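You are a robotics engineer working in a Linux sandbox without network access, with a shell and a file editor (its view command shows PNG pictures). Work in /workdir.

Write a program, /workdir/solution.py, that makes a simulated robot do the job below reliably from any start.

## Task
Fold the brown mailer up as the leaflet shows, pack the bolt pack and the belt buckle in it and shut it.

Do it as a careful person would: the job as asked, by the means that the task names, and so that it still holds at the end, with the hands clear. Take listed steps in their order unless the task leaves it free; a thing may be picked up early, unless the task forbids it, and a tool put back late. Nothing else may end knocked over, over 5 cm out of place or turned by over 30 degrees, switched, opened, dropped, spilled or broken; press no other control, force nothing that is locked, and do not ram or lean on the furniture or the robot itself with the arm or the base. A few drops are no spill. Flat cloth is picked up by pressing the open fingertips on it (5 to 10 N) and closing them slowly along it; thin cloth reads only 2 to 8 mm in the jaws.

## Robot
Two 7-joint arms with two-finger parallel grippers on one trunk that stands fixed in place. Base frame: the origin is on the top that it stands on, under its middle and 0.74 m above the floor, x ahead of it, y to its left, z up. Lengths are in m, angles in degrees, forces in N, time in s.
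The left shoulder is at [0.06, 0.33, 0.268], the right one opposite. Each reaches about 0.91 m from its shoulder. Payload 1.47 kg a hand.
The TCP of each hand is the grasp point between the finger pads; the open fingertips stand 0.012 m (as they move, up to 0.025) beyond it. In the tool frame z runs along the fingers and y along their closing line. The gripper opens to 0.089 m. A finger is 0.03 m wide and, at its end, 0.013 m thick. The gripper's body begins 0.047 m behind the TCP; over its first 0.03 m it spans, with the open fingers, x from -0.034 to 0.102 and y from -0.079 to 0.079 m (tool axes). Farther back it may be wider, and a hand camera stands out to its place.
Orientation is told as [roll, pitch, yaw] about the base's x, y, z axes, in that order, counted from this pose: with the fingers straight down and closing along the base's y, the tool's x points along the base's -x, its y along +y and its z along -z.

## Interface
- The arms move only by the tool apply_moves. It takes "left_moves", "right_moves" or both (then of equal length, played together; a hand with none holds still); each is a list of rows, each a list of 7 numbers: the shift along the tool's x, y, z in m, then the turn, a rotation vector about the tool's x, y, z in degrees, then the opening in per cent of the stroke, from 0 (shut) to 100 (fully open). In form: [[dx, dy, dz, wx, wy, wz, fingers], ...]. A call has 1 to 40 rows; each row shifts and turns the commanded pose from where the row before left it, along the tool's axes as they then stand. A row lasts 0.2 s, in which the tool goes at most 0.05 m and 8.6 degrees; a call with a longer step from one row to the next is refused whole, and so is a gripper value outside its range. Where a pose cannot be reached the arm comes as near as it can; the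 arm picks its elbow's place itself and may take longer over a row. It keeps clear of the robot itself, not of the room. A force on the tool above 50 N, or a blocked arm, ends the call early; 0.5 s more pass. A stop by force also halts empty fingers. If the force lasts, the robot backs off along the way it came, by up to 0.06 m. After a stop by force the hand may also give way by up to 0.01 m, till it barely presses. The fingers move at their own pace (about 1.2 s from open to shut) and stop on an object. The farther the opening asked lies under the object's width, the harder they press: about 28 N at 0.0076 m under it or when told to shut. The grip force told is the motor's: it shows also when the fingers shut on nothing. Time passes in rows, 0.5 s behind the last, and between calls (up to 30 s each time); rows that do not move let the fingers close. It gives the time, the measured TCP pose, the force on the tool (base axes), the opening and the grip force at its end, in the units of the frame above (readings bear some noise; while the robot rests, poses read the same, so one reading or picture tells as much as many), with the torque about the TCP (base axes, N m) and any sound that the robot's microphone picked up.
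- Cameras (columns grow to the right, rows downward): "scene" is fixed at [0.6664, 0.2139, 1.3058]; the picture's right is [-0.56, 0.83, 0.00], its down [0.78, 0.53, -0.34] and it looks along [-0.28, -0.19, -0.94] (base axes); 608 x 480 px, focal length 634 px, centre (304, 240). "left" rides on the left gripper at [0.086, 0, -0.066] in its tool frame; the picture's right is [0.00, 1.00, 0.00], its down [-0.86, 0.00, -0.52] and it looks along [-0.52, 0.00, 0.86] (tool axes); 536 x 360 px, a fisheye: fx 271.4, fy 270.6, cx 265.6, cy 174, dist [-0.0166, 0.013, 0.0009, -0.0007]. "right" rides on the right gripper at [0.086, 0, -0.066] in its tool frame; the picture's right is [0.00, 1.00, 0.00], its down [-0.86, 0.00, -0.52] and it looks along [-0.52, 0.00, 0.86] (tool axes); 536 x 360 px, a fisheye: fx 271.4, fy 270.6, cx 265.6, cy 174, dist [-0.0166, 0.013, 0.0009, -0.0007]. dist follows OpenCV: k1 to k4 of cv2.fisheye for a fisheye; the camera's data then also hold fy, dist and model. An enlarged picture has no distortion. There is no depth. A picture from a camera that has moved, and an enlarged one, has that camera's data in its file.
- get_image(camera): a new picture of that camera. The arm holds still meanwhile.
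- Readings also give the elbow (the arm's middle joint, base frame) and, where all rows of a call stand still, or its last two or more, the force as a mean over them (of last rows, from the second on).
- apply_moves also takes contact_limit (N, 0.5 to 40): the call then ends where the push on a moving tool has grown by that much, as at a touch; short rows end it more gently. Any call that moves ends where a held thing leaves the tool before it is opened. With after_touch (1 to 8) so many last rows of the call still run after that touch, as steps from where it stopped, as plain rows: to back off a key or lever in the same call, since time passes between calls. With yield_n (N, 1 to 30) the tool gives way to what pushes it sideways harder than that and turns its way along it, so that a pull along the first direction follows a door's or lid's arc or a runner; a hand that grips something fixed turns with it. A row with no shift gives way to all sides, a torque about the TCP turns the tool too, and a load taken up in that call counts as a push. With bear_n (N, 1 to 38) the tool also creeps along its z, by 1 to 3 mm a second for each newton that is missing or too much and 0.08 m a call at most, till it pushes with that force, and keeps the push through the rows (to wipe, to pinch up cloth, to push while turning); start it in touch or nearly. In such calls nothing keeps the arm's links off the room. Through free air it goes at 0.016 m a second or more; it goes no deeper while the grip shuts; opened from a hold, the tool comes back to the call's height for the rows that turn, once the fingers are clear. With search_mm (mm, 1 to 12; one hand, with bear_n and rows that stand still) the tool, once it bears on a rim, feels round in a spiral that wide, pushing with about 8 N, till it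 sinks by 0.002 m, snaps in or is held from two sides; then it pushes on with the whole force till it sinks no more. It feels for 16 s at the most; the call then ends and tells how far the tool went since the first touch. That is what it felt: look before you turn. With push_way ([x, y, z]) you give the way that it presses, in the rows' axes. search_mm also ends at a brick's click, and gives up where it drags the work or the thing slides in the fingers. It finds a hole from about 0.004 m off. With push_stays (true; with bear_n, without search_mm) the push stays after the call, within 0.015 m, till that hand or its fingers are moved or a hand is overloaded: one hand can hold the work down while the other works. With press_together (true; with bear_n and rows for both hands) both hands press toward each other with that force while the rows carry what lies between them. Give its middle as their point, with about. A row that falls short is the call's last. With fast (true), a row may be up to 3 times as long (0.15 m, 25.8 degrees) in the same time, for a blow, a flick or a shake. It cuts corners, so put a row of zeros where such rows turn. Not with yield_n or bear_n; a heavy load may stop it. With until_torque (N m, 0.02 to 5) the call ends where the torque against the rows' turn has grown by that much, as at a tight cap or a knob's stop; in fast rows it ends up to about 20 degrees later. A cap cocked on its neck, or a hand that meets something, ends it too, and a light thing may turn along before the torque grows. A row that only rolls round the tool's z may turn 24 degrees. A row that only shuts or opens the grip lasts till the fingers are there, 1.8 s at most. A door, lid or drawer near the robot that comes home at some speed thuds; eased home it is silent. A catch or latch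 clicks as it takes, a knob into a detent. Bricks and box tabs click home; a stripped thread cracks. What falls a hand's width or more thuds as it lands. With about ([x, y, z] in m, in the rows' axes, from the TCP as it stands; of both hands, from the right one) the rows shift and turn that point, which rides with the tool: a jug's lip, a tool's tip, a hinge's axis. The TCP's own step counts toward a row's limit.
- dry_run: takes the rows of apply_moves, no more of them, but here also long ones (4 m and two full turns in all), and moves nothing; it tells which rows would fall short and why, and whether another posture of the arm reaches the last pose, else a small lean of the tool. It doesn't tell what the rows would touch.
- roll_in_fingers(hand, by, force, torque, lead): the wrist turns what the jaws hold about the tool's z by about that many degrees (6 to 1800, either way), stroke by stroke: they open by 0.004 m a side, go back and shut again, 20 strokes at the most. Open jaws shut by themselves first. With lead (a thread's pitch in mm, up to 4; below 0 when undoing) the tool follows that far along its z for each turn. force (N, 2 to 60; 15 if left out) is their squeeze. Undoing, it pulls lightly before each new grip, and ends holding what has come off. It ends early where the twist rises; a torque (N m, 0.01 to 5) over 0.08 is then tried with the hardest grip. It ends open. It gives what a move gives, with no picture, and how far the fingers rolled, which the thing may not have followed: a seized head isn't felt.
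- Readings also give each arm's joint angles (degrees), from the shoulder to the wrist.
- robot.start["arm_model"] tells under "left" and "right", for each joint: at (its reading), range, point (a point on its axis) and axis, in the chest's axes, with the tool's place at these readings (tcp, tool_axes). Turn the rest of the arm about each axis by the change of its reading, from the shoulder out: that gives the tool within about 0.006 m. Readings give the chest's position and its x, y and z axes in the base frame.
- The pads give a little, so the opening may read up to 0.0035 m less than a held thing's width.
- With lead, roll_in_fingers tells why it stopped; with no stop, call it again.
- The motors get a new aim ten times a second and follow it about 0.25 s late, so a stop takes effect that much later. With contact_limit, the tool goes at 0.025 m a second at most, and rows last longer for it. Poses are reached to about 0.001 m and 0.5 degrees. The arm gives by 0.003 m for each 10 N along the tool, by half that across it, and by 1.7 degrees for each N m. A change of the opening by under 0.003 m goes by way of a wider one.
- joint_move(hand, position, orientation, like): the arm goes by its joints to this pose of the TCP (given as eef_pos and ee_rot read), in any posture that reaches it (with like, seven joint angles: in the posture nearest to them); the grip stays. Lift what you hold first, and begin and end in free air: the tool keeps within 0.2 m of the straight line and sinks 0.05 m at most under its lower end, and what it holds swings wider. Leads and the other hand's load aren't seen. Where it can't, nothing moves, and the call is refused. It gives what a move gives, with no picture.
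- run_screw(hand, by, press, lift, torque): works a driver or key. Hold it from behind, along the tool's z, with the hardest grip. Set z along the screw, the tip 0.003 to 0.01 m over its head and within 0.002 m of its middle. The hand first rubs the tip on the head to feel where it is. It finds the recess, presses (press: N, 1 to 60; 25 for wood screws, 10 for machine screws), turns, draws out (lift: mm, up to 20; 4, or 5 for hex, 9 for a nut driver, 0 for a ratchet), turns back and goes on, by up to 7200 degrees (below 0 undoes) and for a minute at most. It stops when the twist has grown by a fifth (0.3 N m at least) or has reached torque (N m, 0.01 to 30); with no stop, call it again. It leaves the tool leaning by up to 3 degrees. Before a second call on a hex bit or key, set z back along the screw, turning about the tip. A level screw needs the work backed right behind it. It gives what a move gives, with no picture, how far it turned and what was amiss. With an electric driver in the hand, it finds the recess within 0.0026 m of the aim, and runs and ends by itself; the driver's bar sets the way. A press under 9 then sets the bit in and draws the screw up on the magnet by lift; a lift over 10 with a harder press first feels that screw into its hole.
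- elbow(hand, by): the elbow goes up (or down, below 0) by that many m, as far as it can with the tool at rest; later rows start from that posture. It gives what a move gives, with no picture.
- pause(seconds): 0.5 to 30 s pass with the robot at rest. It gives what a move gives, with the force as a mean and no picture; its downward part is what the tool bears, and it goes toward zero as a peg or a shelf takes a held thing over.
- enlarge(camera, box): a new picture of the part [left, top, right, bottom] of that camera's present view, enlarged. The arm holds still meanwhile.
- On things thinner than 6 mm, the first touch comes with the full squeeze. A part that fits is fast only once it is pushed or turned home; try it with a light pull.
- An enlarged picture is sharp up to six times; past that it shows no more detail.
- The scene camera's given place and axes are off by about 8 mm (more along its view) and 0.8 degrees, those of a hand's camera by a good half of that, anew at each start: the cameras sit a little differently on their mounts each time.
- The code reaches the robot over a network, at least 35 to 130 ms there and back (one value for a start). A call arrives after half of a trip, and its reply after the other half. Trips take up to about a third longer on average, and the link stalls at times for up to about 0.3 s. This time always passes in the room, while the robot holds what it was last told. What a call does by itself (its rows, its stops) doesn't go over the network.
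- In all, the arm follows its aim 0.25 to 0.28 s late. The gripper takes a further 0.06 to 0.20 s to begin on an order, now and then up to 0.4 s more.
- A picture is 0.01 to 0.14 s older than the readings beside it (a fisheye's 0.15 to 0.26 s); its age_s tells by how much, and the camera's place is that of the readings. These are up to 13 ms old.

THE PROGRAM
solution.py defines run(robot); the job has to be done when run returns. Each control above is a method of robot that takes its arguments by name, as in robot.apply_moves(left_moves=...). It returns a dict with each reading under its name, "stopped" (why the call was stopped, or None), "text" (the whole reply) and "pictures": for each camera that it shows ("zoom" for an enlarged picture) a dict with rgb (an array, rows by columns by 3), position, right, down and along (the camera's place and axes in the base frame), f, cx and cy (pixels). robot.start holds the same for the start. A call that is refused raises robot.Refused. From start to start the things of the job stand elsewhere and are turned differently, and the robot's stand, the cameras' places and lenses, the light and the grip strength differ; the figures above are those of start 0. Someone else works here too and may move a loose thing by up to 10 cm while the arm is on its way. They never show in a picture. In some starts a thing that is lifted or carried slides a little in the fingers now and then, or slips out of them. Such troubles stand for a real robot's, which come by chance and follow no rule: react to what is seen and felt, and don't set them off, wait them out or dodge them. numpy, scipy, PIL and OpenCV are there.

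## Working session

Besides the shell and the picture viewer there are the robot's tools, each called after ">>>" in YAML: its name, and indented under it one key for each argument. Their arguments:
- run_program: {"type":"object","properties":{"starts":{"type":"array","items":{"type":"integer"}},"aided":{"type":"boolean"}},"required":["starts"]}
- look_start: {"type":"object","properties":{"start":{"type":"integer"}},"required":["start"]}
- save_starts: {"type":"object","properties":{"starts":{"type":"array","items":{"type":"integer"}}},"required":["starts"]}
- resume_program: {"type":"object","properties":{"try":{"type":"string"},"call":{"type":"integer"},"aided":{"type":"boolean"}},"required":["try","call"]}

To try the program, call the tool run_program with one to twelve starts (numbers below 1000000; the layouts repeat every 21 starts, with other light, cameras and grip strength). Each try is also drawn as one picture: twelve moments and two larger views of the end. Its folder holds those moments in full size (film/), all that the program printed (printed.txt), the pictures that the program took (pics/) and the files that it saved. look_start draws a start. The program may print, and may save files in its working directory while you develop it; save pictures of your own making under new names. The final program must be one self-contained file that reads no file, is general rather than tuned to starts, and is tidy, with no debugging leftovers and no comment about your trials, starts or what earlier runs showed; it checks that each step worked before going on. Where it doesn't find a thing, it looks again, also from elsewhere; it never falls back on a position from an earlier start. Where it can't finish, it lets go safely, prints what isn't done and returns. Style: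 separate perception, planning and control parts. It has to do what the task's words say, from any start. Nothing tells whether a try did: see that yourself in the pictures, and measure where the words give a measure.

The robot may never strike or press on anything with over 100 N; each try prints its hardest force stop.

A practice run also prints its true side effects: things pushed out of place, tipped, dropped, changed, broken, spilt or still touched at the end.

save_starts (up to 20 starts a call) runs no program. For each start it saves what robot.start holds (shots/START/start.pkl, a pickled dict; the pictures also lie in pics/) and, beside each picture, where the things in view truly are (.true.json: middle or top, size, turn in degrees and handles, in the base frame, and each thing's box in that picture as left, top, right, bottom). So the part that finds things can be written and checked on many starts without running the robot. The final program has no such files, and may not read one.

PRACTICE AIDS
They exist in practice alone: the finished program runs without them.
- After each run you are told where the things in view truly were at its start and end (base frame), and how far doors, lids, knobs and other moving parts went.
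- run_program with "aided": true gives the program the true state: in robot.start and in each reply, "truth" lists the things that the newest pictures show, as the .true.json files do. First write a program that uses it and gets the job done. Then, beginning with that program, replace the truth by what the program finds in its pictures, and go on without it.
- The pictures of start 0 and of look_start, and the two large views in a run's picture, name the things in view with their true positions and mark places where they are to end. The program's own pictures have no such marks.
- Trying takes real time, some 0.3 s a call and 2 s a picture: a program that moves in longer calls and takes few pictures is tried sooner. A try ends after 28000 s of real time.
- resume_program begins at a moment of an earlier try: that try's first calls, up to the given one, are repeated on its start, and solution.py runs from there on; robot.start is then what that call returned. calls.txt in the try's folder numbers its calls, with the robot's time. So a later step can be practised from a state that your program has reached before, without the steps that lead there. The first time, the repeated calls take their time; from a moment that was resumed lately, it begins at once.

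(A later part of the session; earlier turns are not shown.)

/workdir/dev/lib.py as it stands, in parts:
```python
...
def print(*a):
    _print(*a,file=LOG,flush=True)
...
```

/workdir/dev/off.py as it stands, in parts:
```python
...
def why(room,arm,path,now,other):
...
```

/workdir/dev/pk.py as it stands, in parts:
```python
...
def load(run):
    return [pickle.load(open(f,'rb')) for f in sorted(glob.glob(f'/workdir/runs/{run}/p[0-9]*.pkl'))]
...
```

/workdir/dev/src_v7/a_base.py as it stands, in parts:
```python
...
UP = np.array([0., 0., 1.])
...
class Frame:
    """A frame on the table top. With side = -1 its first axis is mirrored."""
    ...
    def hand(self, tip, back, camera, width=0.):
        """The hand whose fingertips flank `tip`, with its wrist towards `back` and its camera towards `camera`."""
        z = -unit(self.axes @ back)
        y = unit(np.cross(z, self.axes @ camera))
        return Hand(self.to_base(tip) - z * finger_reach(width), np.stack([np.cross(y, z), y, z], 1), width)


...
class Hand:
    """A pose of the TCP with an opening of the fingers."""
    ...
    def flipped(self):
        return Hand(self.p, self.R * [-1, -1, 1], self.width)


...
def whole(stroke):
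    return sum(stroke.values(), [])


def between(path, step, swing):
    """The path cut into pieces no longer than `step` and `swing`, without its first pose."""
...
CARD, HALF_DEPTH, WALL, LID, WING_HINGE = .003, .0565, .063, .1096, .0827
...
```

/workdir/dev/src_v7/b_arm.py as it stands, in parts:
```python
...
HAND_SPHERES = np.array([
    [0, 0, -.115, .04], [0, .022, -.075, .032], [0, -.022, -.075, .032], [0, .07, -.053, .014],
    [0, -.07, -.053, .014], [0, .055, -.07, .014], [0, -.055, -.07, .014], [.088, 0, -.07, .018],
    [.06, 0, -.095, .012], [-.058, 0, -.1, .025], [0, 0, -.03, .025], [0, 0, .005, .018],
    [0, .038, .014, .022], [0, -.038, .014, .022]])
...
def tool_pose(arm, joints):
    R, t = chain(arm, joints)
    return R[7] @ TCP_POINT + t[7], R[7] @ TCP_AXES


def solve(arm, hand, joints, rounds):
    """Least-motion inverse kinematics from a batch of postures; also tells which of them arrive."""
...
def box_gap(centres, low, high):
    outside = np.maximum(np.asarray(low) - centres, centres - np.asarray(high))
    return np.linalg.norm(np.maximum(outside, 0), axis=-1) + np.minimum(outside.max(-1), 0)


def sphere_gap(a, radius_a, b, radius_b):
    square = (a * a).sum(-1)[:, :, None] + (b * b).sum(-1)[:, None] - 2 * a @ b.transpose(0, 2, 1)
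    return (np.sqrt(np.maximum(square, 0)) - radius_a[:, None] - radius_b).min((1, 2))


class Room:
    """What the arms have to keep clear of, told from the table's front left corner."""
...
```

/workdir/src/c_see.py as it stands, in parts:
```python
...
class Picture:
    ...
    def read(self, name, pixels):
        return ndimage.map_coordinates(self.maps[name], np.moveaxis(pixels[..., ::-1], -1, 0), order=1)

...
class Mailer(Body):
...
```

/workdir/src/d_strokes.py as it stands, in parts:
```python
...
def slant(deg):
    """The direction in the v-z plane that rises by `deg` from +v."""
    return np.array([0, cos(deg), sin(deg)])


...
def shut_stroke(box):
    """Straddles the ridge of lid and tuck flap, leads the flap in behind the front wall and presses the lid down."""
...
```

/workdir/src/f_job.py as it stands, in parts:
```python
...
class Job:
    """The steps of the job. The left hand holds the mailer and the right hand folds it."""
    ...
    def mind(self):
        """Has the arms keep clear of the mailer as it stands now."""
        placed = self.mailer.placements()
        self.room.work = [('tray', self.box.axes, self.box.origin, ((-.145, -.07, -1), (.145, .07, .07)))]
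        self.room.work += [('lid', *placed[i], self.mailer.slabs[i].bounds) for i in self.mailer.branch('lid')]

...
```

```bash
cd /workdir; export OMP_NUM_THREADS=1 OPENBLAS_NUM_THREADS=1
cat > dev/t95.py <<'E'
exec(open('/workdir/dev/off.py').read()); exec(open("/workdir/dev/fake.py").read())
for run,q in(('064_start97',[-20,62,46,95,12,87,-132]),('064_start100',[-8,59,37,92,22,87,-136])):
    s=pickle.load(open(sorted(glob.glob(f'/workdir/runs/{run}/s17_*.pkl'))[0],'rb'))
    room=Room(*s['room']); box=Frame(*s['mailer'][:3]); q=np.array(q,float)
    J=Job.__new__(Job); J.mailer=Mailer(); J.mailer.values[:]=s['mailer']; J.arms=type('A',(),{})(); J.arms.room=room; J.mind()
    st=shut_stroke(box)
    for name,keys in(('all',list(st)),('noseat',['approach','lead','press'])):
        for flip in(0,1):
            path=[h.flipped() if flip else h for k in keys for h in st[k]]
            print(run,name,flip,end=' '); why(room,'right',path,np.zeros(7),q)
E
python3 dev/t95.py; grep -n "prepare shut" runs/064_start{98,105}/log.txt;  grep -B12 "STEP 17" runs/064_start97/log.txt | head -14 | cut -c1-200; tail -5 runs/064_start97/calls.txt | cut -c1-200; grep -n "89[4-9]\." runs/064_start97/calls.txt | cut -c1-200
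```

```text
064_start97 all 0   why 0.027 [ 35.  18.  12.  97.   7.  97. 109.] [ 41. -20.  16. 147.   7.  52. 115.] J6min 22 J4 97-161 lim 20 
064_start97 all 1   why 0.027 [ 20.  20.  29.  97.   3.  96. -67.] [ 24. -23.  33. 147.  15.  53. -72.] J6min 22 J4 97-161 lim 20 
064_start97 noseat 0   why 0.027 [ 35.  18.  12.  97.   7.  97. 109.] [ 40.  -7.  16. 150.   4.  38. 116.] J6min 22 J4 97-161 lim 20 
064_start97 noseat 1   why 0.027 [ 20.  20.  29.  97.   3.  96. -67.] [ 21.  -9.  35. 150.   9.  38. -68.] J6min 22 J4 97-161 lim 20 
064_start100 all 0   why 0.027 [ -2.  18.  49. 105.  -1.  95. 113.] [  6. -38.  45. 152.  30.  61.  91.] J6min 29 J4 105-166 lim 15 
064_start100 all 1   why 0.027 [ -1.  17.  48. 105.  -0.  95. -67.] [  7. -38.  44. 152.  29.  60. -88.] J6min 29 J4 105-166 lim 15 
064_start100 noseat 0   why 0.027 [ -2.  18.  49. 105.  -1.  95. 113.] [  0. -23.  55. 156.  29.  42.  94.] J6min 29 J4 105-166 lim 15 
064_start100 noseat 1   why 0.027 [ -1.  17.  48. 105.  -0.  95. -67.] [  1. -22.  54. 156.  28.  42. -86.] J6min 29 J4 105-166 lim 15 
runs/064_start98/log.txt:397:  t942 l prepare shut<f [-4 57 32 91 26 88 41]
runs/064_start98/log.txt:400:  t950 r prepare shut<f [  2  16  44 105   0  95 -69]
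runs/064_start105/log.txt:397:  t894 l prepare shut<f [-4 56 29 91 25 91 39]
runs/064_start105/log.txt:400:  t902 r prepare shut<f [ 19  16  27 102   5  95 -69]
  t846 r _predicting<_dropping  F[1 0 1] w0.0171 M0.293,-0.029,-60 tilt1 rlw=154 
  t847 l _predicting<_dropping  F[ 0  2 -2] w0.0032 pack[0.312, -0.051, 0.013]y29t1 M0.293,-0.029,-61 tilt1 fw=87 l=-36 
  t849 l _predicting<_dropping  F[ 0  0 -1] w0.0559 pack[0.313, -0.05, 0.012]y29t0 buckle[0.283, 0.001, 0.014]y-150t0 M0.294,-0.028,-60 l=-34 
  t850 l _predicting<_dropping  F[-1 -1  0] w0.0559 pack[0.314, -0.05, 0.012]y29t0 M0.294,-0.028,-60  
  t861 l prepare park<let_go [-49 -22  39 126  14  72 -17]
  t866 r _predicting<_dropping  F[0 1 2] w0.0172 pack[0.302, -0.05, 0.012]y26t0 buckle[0.275, 0.003, 0.014]y-153t0 M0.284,-0.027,-64 l=56 rlw=152 
  t880 r _predicting<_dropping  F[1 1 0] w0.0401 pack[0.3, -0.047, 0.012]y26t0 buckle[0.272, 0.006, 0.014]y-153t0 M0.282,-0.025,-63 l=25 rlw=93 
  t886 r prepare pictures<find_mailer [ -40  -31   31  148   55   88 -131]
   fit p44 mailer 0.88 
   fit p44 mailer 0.88 
   fit p44 mailer 0.88 
 SEEN p44 [  0.2789  -0.0244 -63.1722] err [-3.1  0.6 -0.2] fw=90/87 bw=85/87 l=27/25 tf=60/61 rfe=90/90 rbe=90/90 row=90/90 rwt=90/89 riw=90/90 rlw=96/93 lfe=90/? lbe=90/? low=90/? lwt=90/92 liw=90/?
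STEP 17 shutting the lid t887 
  t894 l _predicting<_dropping  F[ 1 -1  0] w0.0701 M0.282,-0.025,-63  
445 928.4 s apply_moves
446 928.5 s dry_run
447 930.3 s apply_moves
448 931.8 s apply_moves
449 934.4 s apply_moves
418:418 894.3 s apply_moves
419:419 894.4 s dry_run
420:420 897.0 s apply_moves
421:421 898.6 s apply_moves
```

```bash
cd /workdir; export OMP_NUM_THREADS=1 OPENBLAS_NUM_THREADS=1
cat > dev/t95.py <<'E'
exec(open('/workdir/dev/off.py').read()); exec(open("/workdir/dev/fake.py").read())
for run,q in(('064_start97',[-20,62,46,95,12,87,-132]),('064_start100',[-8,59,37,92,22,87,-136]),('064_start98',[-4,57,32,91,26,88,41])):
    s=pickle.load(open(sorted(glob.glob(f'/workdir/runs/{run}/s17_*.pkl'))[0],'rb'))
    room=Room(*s['room']); box=Frame(*s['mailer'][:3]); q=np.array(q,float)
    J=Job.__new__(Job); J.mailer=Mailer(); J.mailer.values[:]=s['mailer']; J.arms=type('A',(),{})(); J.arms.room=room; J.mind()
    st=shut_stroke(box)
    p,R=tool_pose('left',q); print('cam dir',R[0][:,0].round(2)); q=solve('left',Hand(p[0]+.06*R[0][:,2],R[0],0),q,20)[0][0]
    for name,keys in(('all',list(st)),('noseat',['approach','lead','press'])):
        for flip in(0,1):
            path=[h.flipped() if flip else h for k in keys for h in st[k]]
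            print(run,name,flip,end=' '); why(room,'right',path,np.zeros(7),q)
E
python3 dev/t95.py
```

```text
cam dir [-0.27 -0.14  0.95]
064_start97 all 0   why 0.001 [ 35.  18.  12.  97.   7.  97. 109.] [ 41. -20.  16. 147.   7.  52. 115.] J6min 22 J4 97-161 lim 20 other=0.001@2/19:s4
064_start97 all 1   why 0.001 [ 20.  20.  29.  97.   3.  96. -67.] [ 24. -23.  33. 147.  15.  53. -72.] J6min 22 J4 97-161 lim 20 other=0.001@2/19:s3
064_start97 noseat 0   why 0.001 [ 35.  18.  12.  97.   7.  97. 109.] [ 40.  -7.  16. 150.   4.  38. 116.] J6min 22 J4 97-161 lim 20 other=0.001@2/13:s4
064_start97 noseat 1   why 0.001 [ 20.  20.  29.  97.   3.  96. -67.] [ 21.  -9.  35. 150.   9.  38. -68.] J6min 22 J4 97-161 lim 20 other=0.001@2/13:s3
cam dir [-0.27 -0.14  0.95]
064_start100 all 0   why 0.001 [ 30.  12.  13. 105.   6.  95. 106.] [ 36. -29.  17. 154.  10.  54. 108.] J6min 23 J4 105-168 lim 13 other=0.001@2/19:s4
064_start100 all 1   why 0.001 [ 19.  13.  26. 105.   4.  95. -72.] [ 25. -31.  28. 153.  17.  56. -77.] J6min 24 J4 105-168 lim 13 other=0.001@2/19:s3
064_start100 noseat 0   why 0.001 [ 30.  12.  13. 105.   6.  95. 106.] [ 35. -15.  18. 157.   8.  38. 109.] J6min 23 J4 105-168 lim 13 other=0.001@2/13:s4
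064_start100 noseat 1   why 0.001 [ 19.  13.  26. 105.   4.  95. -72.] [ 23. -16.  31. 157.  14.  39. -75.] J6min 24 J4 105-168 lim 13 other=0.001@2/13:s3
cam dir [ 0.28  0.13 -0.95]
064_start98 all 0   why 0.025 [  7.  15.  38. 105.   1.  95. 110.] [ 13. -34.  37. 153.  24.  58.  95.] J6min 26 J4 105-167 lim 14 
064_start98 all 1   why 0.025 [  3.  16.  43. 105.   0.  95. -69.] [ 10. -36.  41. 153.  27.  59. -87.] J6min 27 J4 105-167 lim 14 
064_start98 noseat 0   why 0.025 [  7.  15.  38. 105.   1.  95. 110.] [  9. -19.  44. 157.  21.  40.  98.] J6min 26 J4 105-167 lim 14 
064_start98 noseat 1   why 0.025 [  3.  16.  43. 105.   0.  95. -69.] [  5. -20.  49. 156.  24.  41. -84.] J6min 27 J4 105-167 lim 14 
```

```bash
cd /workdir; export OMP_NUM_THREADS=1 OPENBLAS_NUM_THREADS=1
cat > dev/t96.py <<'E'
exec(open('/workdir/dev/off.py').read())
def hs(h): return h.p+HAND_SPHERES[:,:3]@h.R.T
box=Frame(.28,-.03,-60); st=shut_stroke(box); path=between(whole(st),.01,4)+[whole(st)[0]]
room=Room(.37,.45)
for u,w in((-.02,.07),(-.03,.085),(-.035,.089)):
  for rise in(18,10,4):
    out=[]
    for cam in(-UP,UP):
        stop=box.hand((u,HALF_DEPTH+.006,.03),slant(rise),cam,w)
        g=min(sphere_gap(hs(stop)[None],HAND_SPHERES[:,3],hs(h.flipped() if f else h)[None],HAND_SPHERES[:,3])[0] for h in path for f in(0,1))
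        t=(box_gap(hs(stop)[:-4],(-1,-2,-.04),(.37,.45,-.008))-HAND_SPHERES[:-4,3]).min()
        out+=['%.3f/%.3f'%(g,t)]
    print(u,w,rise,out)
E
python3 dev/t96.py; grep -h "l prepare shut" runs/06[0-2]*/log.txt runs/05[4-5]*/log.txt | awk '{print $NF}' | tr -d ']' | tr '\n' ' '
```

```text
-0.02 0.07 18 ['0.027/0.033', '0.003/0.038']
-0.02 0.07 10 ['0.027/0.025', '0.017/0.027']
-0.02 0.07 4 ['0.028/0.018', '0.028/0.018']
-0.03 0.085 18 ['0.023/0.024', '0.009/0.034']
-0.03 0.085 10 ['0.023/0.016', '0.020/0.023']
-0.03 0.085 4 ['0.022/0.011', '0.022/0.015']
-0.035 0.089 18 ['0.021/0.020', '0.013/0.032']
-0.035 0.089 10 ['0.021/0.012', '0.021/0.022']
-0.035 0.089 4 ['0.021/0.008', '0.021/0.013']
38 36 36 35 36 37 37 39 37 39 36 40 40 40 40 38 36 36 25 40 39 39 38 38 38 38 40 40 41 39 36 34 34 41 25 40 36 38 36 40 40 42 41 41 40 41 
```

```bash
cd /workdir; for s in 96 97 98 99 100 101 102 103 104 105; do echo == $s; grep -h "EMULATED\|LIES\|VIEWS\|^STEP 1[45]" runs/064_start$s/log.txt | cut -c1-110 | awk '!seen[$0]++' | head -9; done; grep -h "left the tool" runs/0{48,54,55,62,64}_*/log.txt | grep -v STOP | cut -c1-220 | head -20
```

```text
== 96
STEP 14 packing the bolt pack t755 
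STEP 14 packing the bolt pack t800 
STEP 15 packing the belt buckle t864 
STEP 15 packing the belt buckle t902 
EMULATED DROP at [-0.111 -0.027  0.113] aimed u 0.093
   LIES bolt pack [0.03  0.01  0.012] yaw -90 tilt 0
   LIES belt buckle [-0.119  0.003  0.011] yaw -94 tilt 0
   VIEWS up to p53
STEP 15 packing the belt buckle t982 
== 97
STEP 14 packing the bolt pack t685 
STEP 15 packing the belt buckle t741 
== 98
STEP 14 packing the bolt pack t676 
STEP 15 packing the belt buckle t726 
== 99
STEP 14 packing the bolt pack t646 
EMULATED DROP at [ 0.119 -0.003  0.111] aimed u 0.109
   LIES bolt pack [ 0.121 -0.001  0.009] yaw -90 tilt 0
   LIES belt buckle [-0.355  0.17   0.011] yaw -59 tilt 0
   VIEWS up to p40
STEP 14 packing the bolt pack t760 
STEP 14 packing the bolt pack t808 
STEP 14 packing the bolt pack t878 
== 100
STEP 14 packing the bolt pack t755 
STEP 15 packing the belt buckle t807 
== 101
STEP 14 packing the bolt pack t703 
EMULATED DROP at [ 0.101 -0.002  0.112] aimed u 0.092
   LIES bolt pack [ 0.201 -0.11   0.009] yaw 54 tilt 0
   LIES belt buckle [-0.4    0.114  0.011] yaw 17 tilt 0
   VIEWS up to p40
STEP 14 packing the bolt pack t775 
EMULATED DROP at [ 0.137 -0.003  0.111] aimed u 0.120
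   LIES bolt pack [ 0.147 -0.006  0.009] yaw -88 tilt 0
   VIEWS up to p47
== 102
STEP 14 packing the bolt pack t661 
STEP 14 packing the bolt pack t753 
EMULATED DROP at [ 0.119 -0.028  0.111] aimed u 0.119
   LIES bolt pack [ 0.119 -0.026  0.009] yaw -90 tilt 0
   LIES belt buckle [-0.411  0.133  0.011] yaw 169 tilt 0
   VIEWS up to p44
STEP 14 packing the bolt pack t828 
STEP 14 packing the bolt pack t872 
== 103
STEP 14 packing the bolt pack t690 
EMULATED DROP at [ 0.069 -0.002  0.114] aimed u 0.050
   LIES bolt pack [ 0.034 -0.003  0.012] yaw -90 tilt 180
   LIES belt buckle [-0.385  0.189  0.011] yaw 70 tilt 0
   VIEWS up to p40
STEP 14 packing the bolt pack t760 
STEP 15 packing the belt buckle t772 
EMULATED DROP at [-0.071 -0.026  0.115] aimed u 0.058
   LIES bolt pack [ 0.038 -0.004  0.012] yaw -90 tilt 180
== 104
STEP 14 packing the bolt pack t892 
STEP 15 packing the belt buckle t942 
EMULATED DROP at [-0.091 -0.027  0.114] aimed u 0.073
   LIES bolt pack [0.029 0.009 0.012] yaw -90 tilt 0
   LIES belt buckle [-0.147 -0.016  0.011] yaw -81 tilt 180
   VIEWS up to p72
STEP 15 packing the belt buckle t1072 
STEP 15 packing the belt buckle t1096 
STEP 15 packing the belt buckle t1118 
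== 105
STEP 14 packing the bolt pack t679 
STEP 15 packing the belt buckle t726 
  t783 l carry<pack  F[0 0 0] w0.0000 buckle[0.237, 0.315, 0.011]y-19t0 M0.290,-0.034,-60  the left arm did not get through: stopped in row 15 (left hand): the held thing left the tool; the commanded pose is now the meas
TROUBLE Trouble('the left arm did not get through: stopped in row 15 (left hand): the held thing left the tool; the commanded pose is now the measured one')
  t706 r carry<pack  F[0 0 0] w0.0001 pack[0.241, -0.439, 0.009]y-137t0 M0.261,-0.070,-60  the right arm did not get through: stopped in row 8 (right hand): the held thing left the tool; the commanded pose is now the mea
TROUBLE Trouble('the right arm did not get through: stopped in row 8 (right hand): the held thing left the tool; the commanded pose is now the measured one')
  t723 l carry<pack  F[ 0 -1  0] w0.0000 buckle[0.228, 0.182, 0.011]y-85t0 M0.293,-0.033,-61  the left arm did not get through: stopped in row 40 (left hand): the held thing left the tool; the commanded pose is now the m
TROUBLE Trouble('the left arm did not get through: stopped in row 40 (left hand): the held thing left the tool; the commanded pose is now the measured one')
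  t679 l _predicting<carry  F[0 0 1] w0.0000 pack[0.13, -0.202, 0.009]y43t0 M0.291,-0.070,-60  the left arm did not get through: stopped in row 8 (left hand): the held thing left the tool; the commanded pose is now the m
TROUBLE Trouble('the left arm did not get through: stopped in row 8 (left hand): the held thing left the tool; the commanded pose is now the measured one')
  t785 r _predicting<carry  F[0 0 0] w0.0000 buckle[0.207, 0.137, 0.011]y-152t0 M0.293,-0.073,-58  the right arm did not get through: stopped in row 12 (right hand): the held thing left the tool; the commanded pose is no
TROUBLE Trouble('the right arm did not get through: stopped in row 12 (right hand): the held thing left the tool; the commanded pose is now the measured one')
  t928 r _predicting<carry  F[ 0 -1  0] w0.0000 buckle[0.202, 0.172, 0.011]y172t0 M0.260,-0.074,-58  the right arm did not get through: stopped in row 9 (right hand): the held thing left the tool; the commanded pose is n
TROUBLE Trouble('the right arm did not get through: stopped in row 9 (right hand): the held thing left the tool; the commanded pose is now the measured one')
  t792 l _predicting<carry  F[1 0 0] w0.0001 pack[0.293, -0.258, 0.009]y-16t0 M0.290,-0.031,-60  the left arm did not get through: stopped in row 9 (left hand): the held thing left the tool; the commanded pose is now the
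TROUBLE Trouble('the left arm did not get through: stopped in row 9 (left hand): the held thing left the tool; the commanded pose is now the measured one')
  t809 l _predicting<carry  F[ 0  0 -1] w0.0001 buckle[0.289, 0.21, 0.011]y-18t0 M0.289,-0.071,-59  the left arm did not get through: stopped in row 17 (left hand): the held thing left the tool; the commanded pose is now
TROUBLE Trouble('the left arm did not get through: stopped in row 17 (left hand): the held thing left the tool; the commanded pose is now the measured one')
  t747 l _predicting<_dropping  F[0 0 0] w0.0001 pack[0.292, -0.3, 0.009]y-60t0 M0.291,-0.070,-60  the left arm did not get through: stopped in row 7 (left hand): the held thing left the tool; the commanded pose is now t
TROUBLE Trouble('the left arm did not get through: stopped in row 7 (left hand): the held thing left the tool; the commanded pose is now the measured one')
  t894 l _predicting<_dropping  F[0 0 0] w0.0000 buckle[0.279, 0.229, 0.011]y142t0 M0.291,-0.073,-59  the left arm did not get through: stopped in row 17 (left hand): the held thing left the tool; the commanded pose is n
TROUBLE Trouble('the left arm did not get through: stopped in row 17 (left hand): the held thing left the tool; the commanded pose is now the measured one')
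```

```bash
cd /workdir; export OMP_NUM_THREADS=1; grep -n "VIEWS\|LIES\|AFTER" runs/064_start103/log.txt | cut -c1-160; cat dev/viz.py | head -30; cat > dev/t97.py <<'E'
exec(open('/workdir/dev/pk.py').read())
ims=[]
for run,ns in(('064_start103',(45,47)),('064_start104',(69,71)),('064_start96',(50,52))):
    for n in ns:
        d=pickle.load(open(f'/workdir/runs/{run}/p{n:02d}.pkl','rb')); ims.append(d['data']['rgb'][20:300,90:440])
        print(run,n,[(t['name'],t['centre'],t['yaw'],t['tilt']) for t in d['truth'] if t['name'] in('belt buckle',)])
from PIL import Image
Image.fromarray(np.vstack([np.hstack(ims[i::2]) for i in range(2)])).save('/workdir/pics/a.png')
E
python3 dev/t97.py
```

```text
329:   AFTER M0.289,-0.067,-60 
330:   LIES bolt pack [ 0.034 -0.003  0.012] yaw -90 tilt 180
331:   LIES belt buckle [-0.385  0.189  0.011] yaw 70 tilt 0
339:   VIEWS up to p40
340:   LIES bolt pack [ 0.034 -0.003  0.012] yaw -90 tilt 180
341:   LIES belt buckle [-0.385  0.189  0.011] yaw 70 tilt 0
369:   AFTER M0.289,-0.067,-60 
370:   LIES bolt pack [ 0.038 -0.004  0.012] yaw -90 tilt 180
371:   LIES belt buckle [-0.357  0.147  0.011] yaw 28 tilt 0
379:   VIEWS up to p50
380:   LIES bolt pack [ 0.038 -0.004  0.012] yaw -90 tilt 180
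381:   LIES belt buckle [-0.357  0.147  0.011] yaw 28 tilt 0
402:   AFTER M0.289,-0.068,-60 
403:   LIES bolt pack [ 0.038 -0.003  0.012] yaw -90 tilt 180
404:   LIES belt buckle [-0.106  0.011  0.023] yaw -100 tilt 90
412:   VIEWS up to p57
413:   LIES bolt pack [ 0.038 -0.003  0.012] yaw -90 tilt 180
414:   LIES belt buckle [-0.106  0.011  0.023] yaw -100 tilt 90
from PIL import Image,ImageDraw
def overlay(p,rgb,bodies,k=1.5,crop=None,label=''):
    im=cv2.resize((rgb*(.55+.45*p.maps['clear'][...,None])).astype(np.uint8),None,fx=k,fy=k,interpolation=cv2.INTER_CUBIC)
    for b in bodies:
        idx,n,e,f=match_edges(b,p,3); q=p.project(b.rim()[idx,0]); ok=f&(np.abs(((e-q)*n).sum(1))<1.5)
        for a,o in zip(q,ok): cv2.circle(im,tuple(np.round(((a+.5)*k-.5)*16).astype(int)),14,(0,255,0) if o else (255,0,0),-1,cv2.LINE_AA,4)
    I=Image.fromarray(im)
    if crop: I=I.crop([int(c*k) for c in crop])
    ImageDraw.Draw(I).text((4,4),label,fill=(255,255,0)); return I
def sheet(L,cols):
    w,h=L[0].size; out=Image.new('RGB',(w*cols,h*-(-len(L)//cols)))
    for i,I in enumerate(L): out.paste(I,(i%cols*w,i//cols*h))
    out.save('/workdir/pics/a.png')
064_start103 45 [('belt buckle', [0.265, 0.358, 0.011], 9.0, 0)]
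064_start103 47 [('belt buckle', [0.243, 0.317, 0.011], -33.0, 0)]
064_start104 69 [('belt buckle', [0.203, 0.049, 0.011], -141.0, 180)]
064_start104 71 [('belt buckle', [0.203, 0.049, 0.011], -141.0, 180)]
064_start96 50 [('belt buckle', [0.233, 0.032, 0.011], -154.0, 0)]
064_start96 52 [('belt buckle', [0.233, 0.032, 0.011], -154.0, 0)]
```

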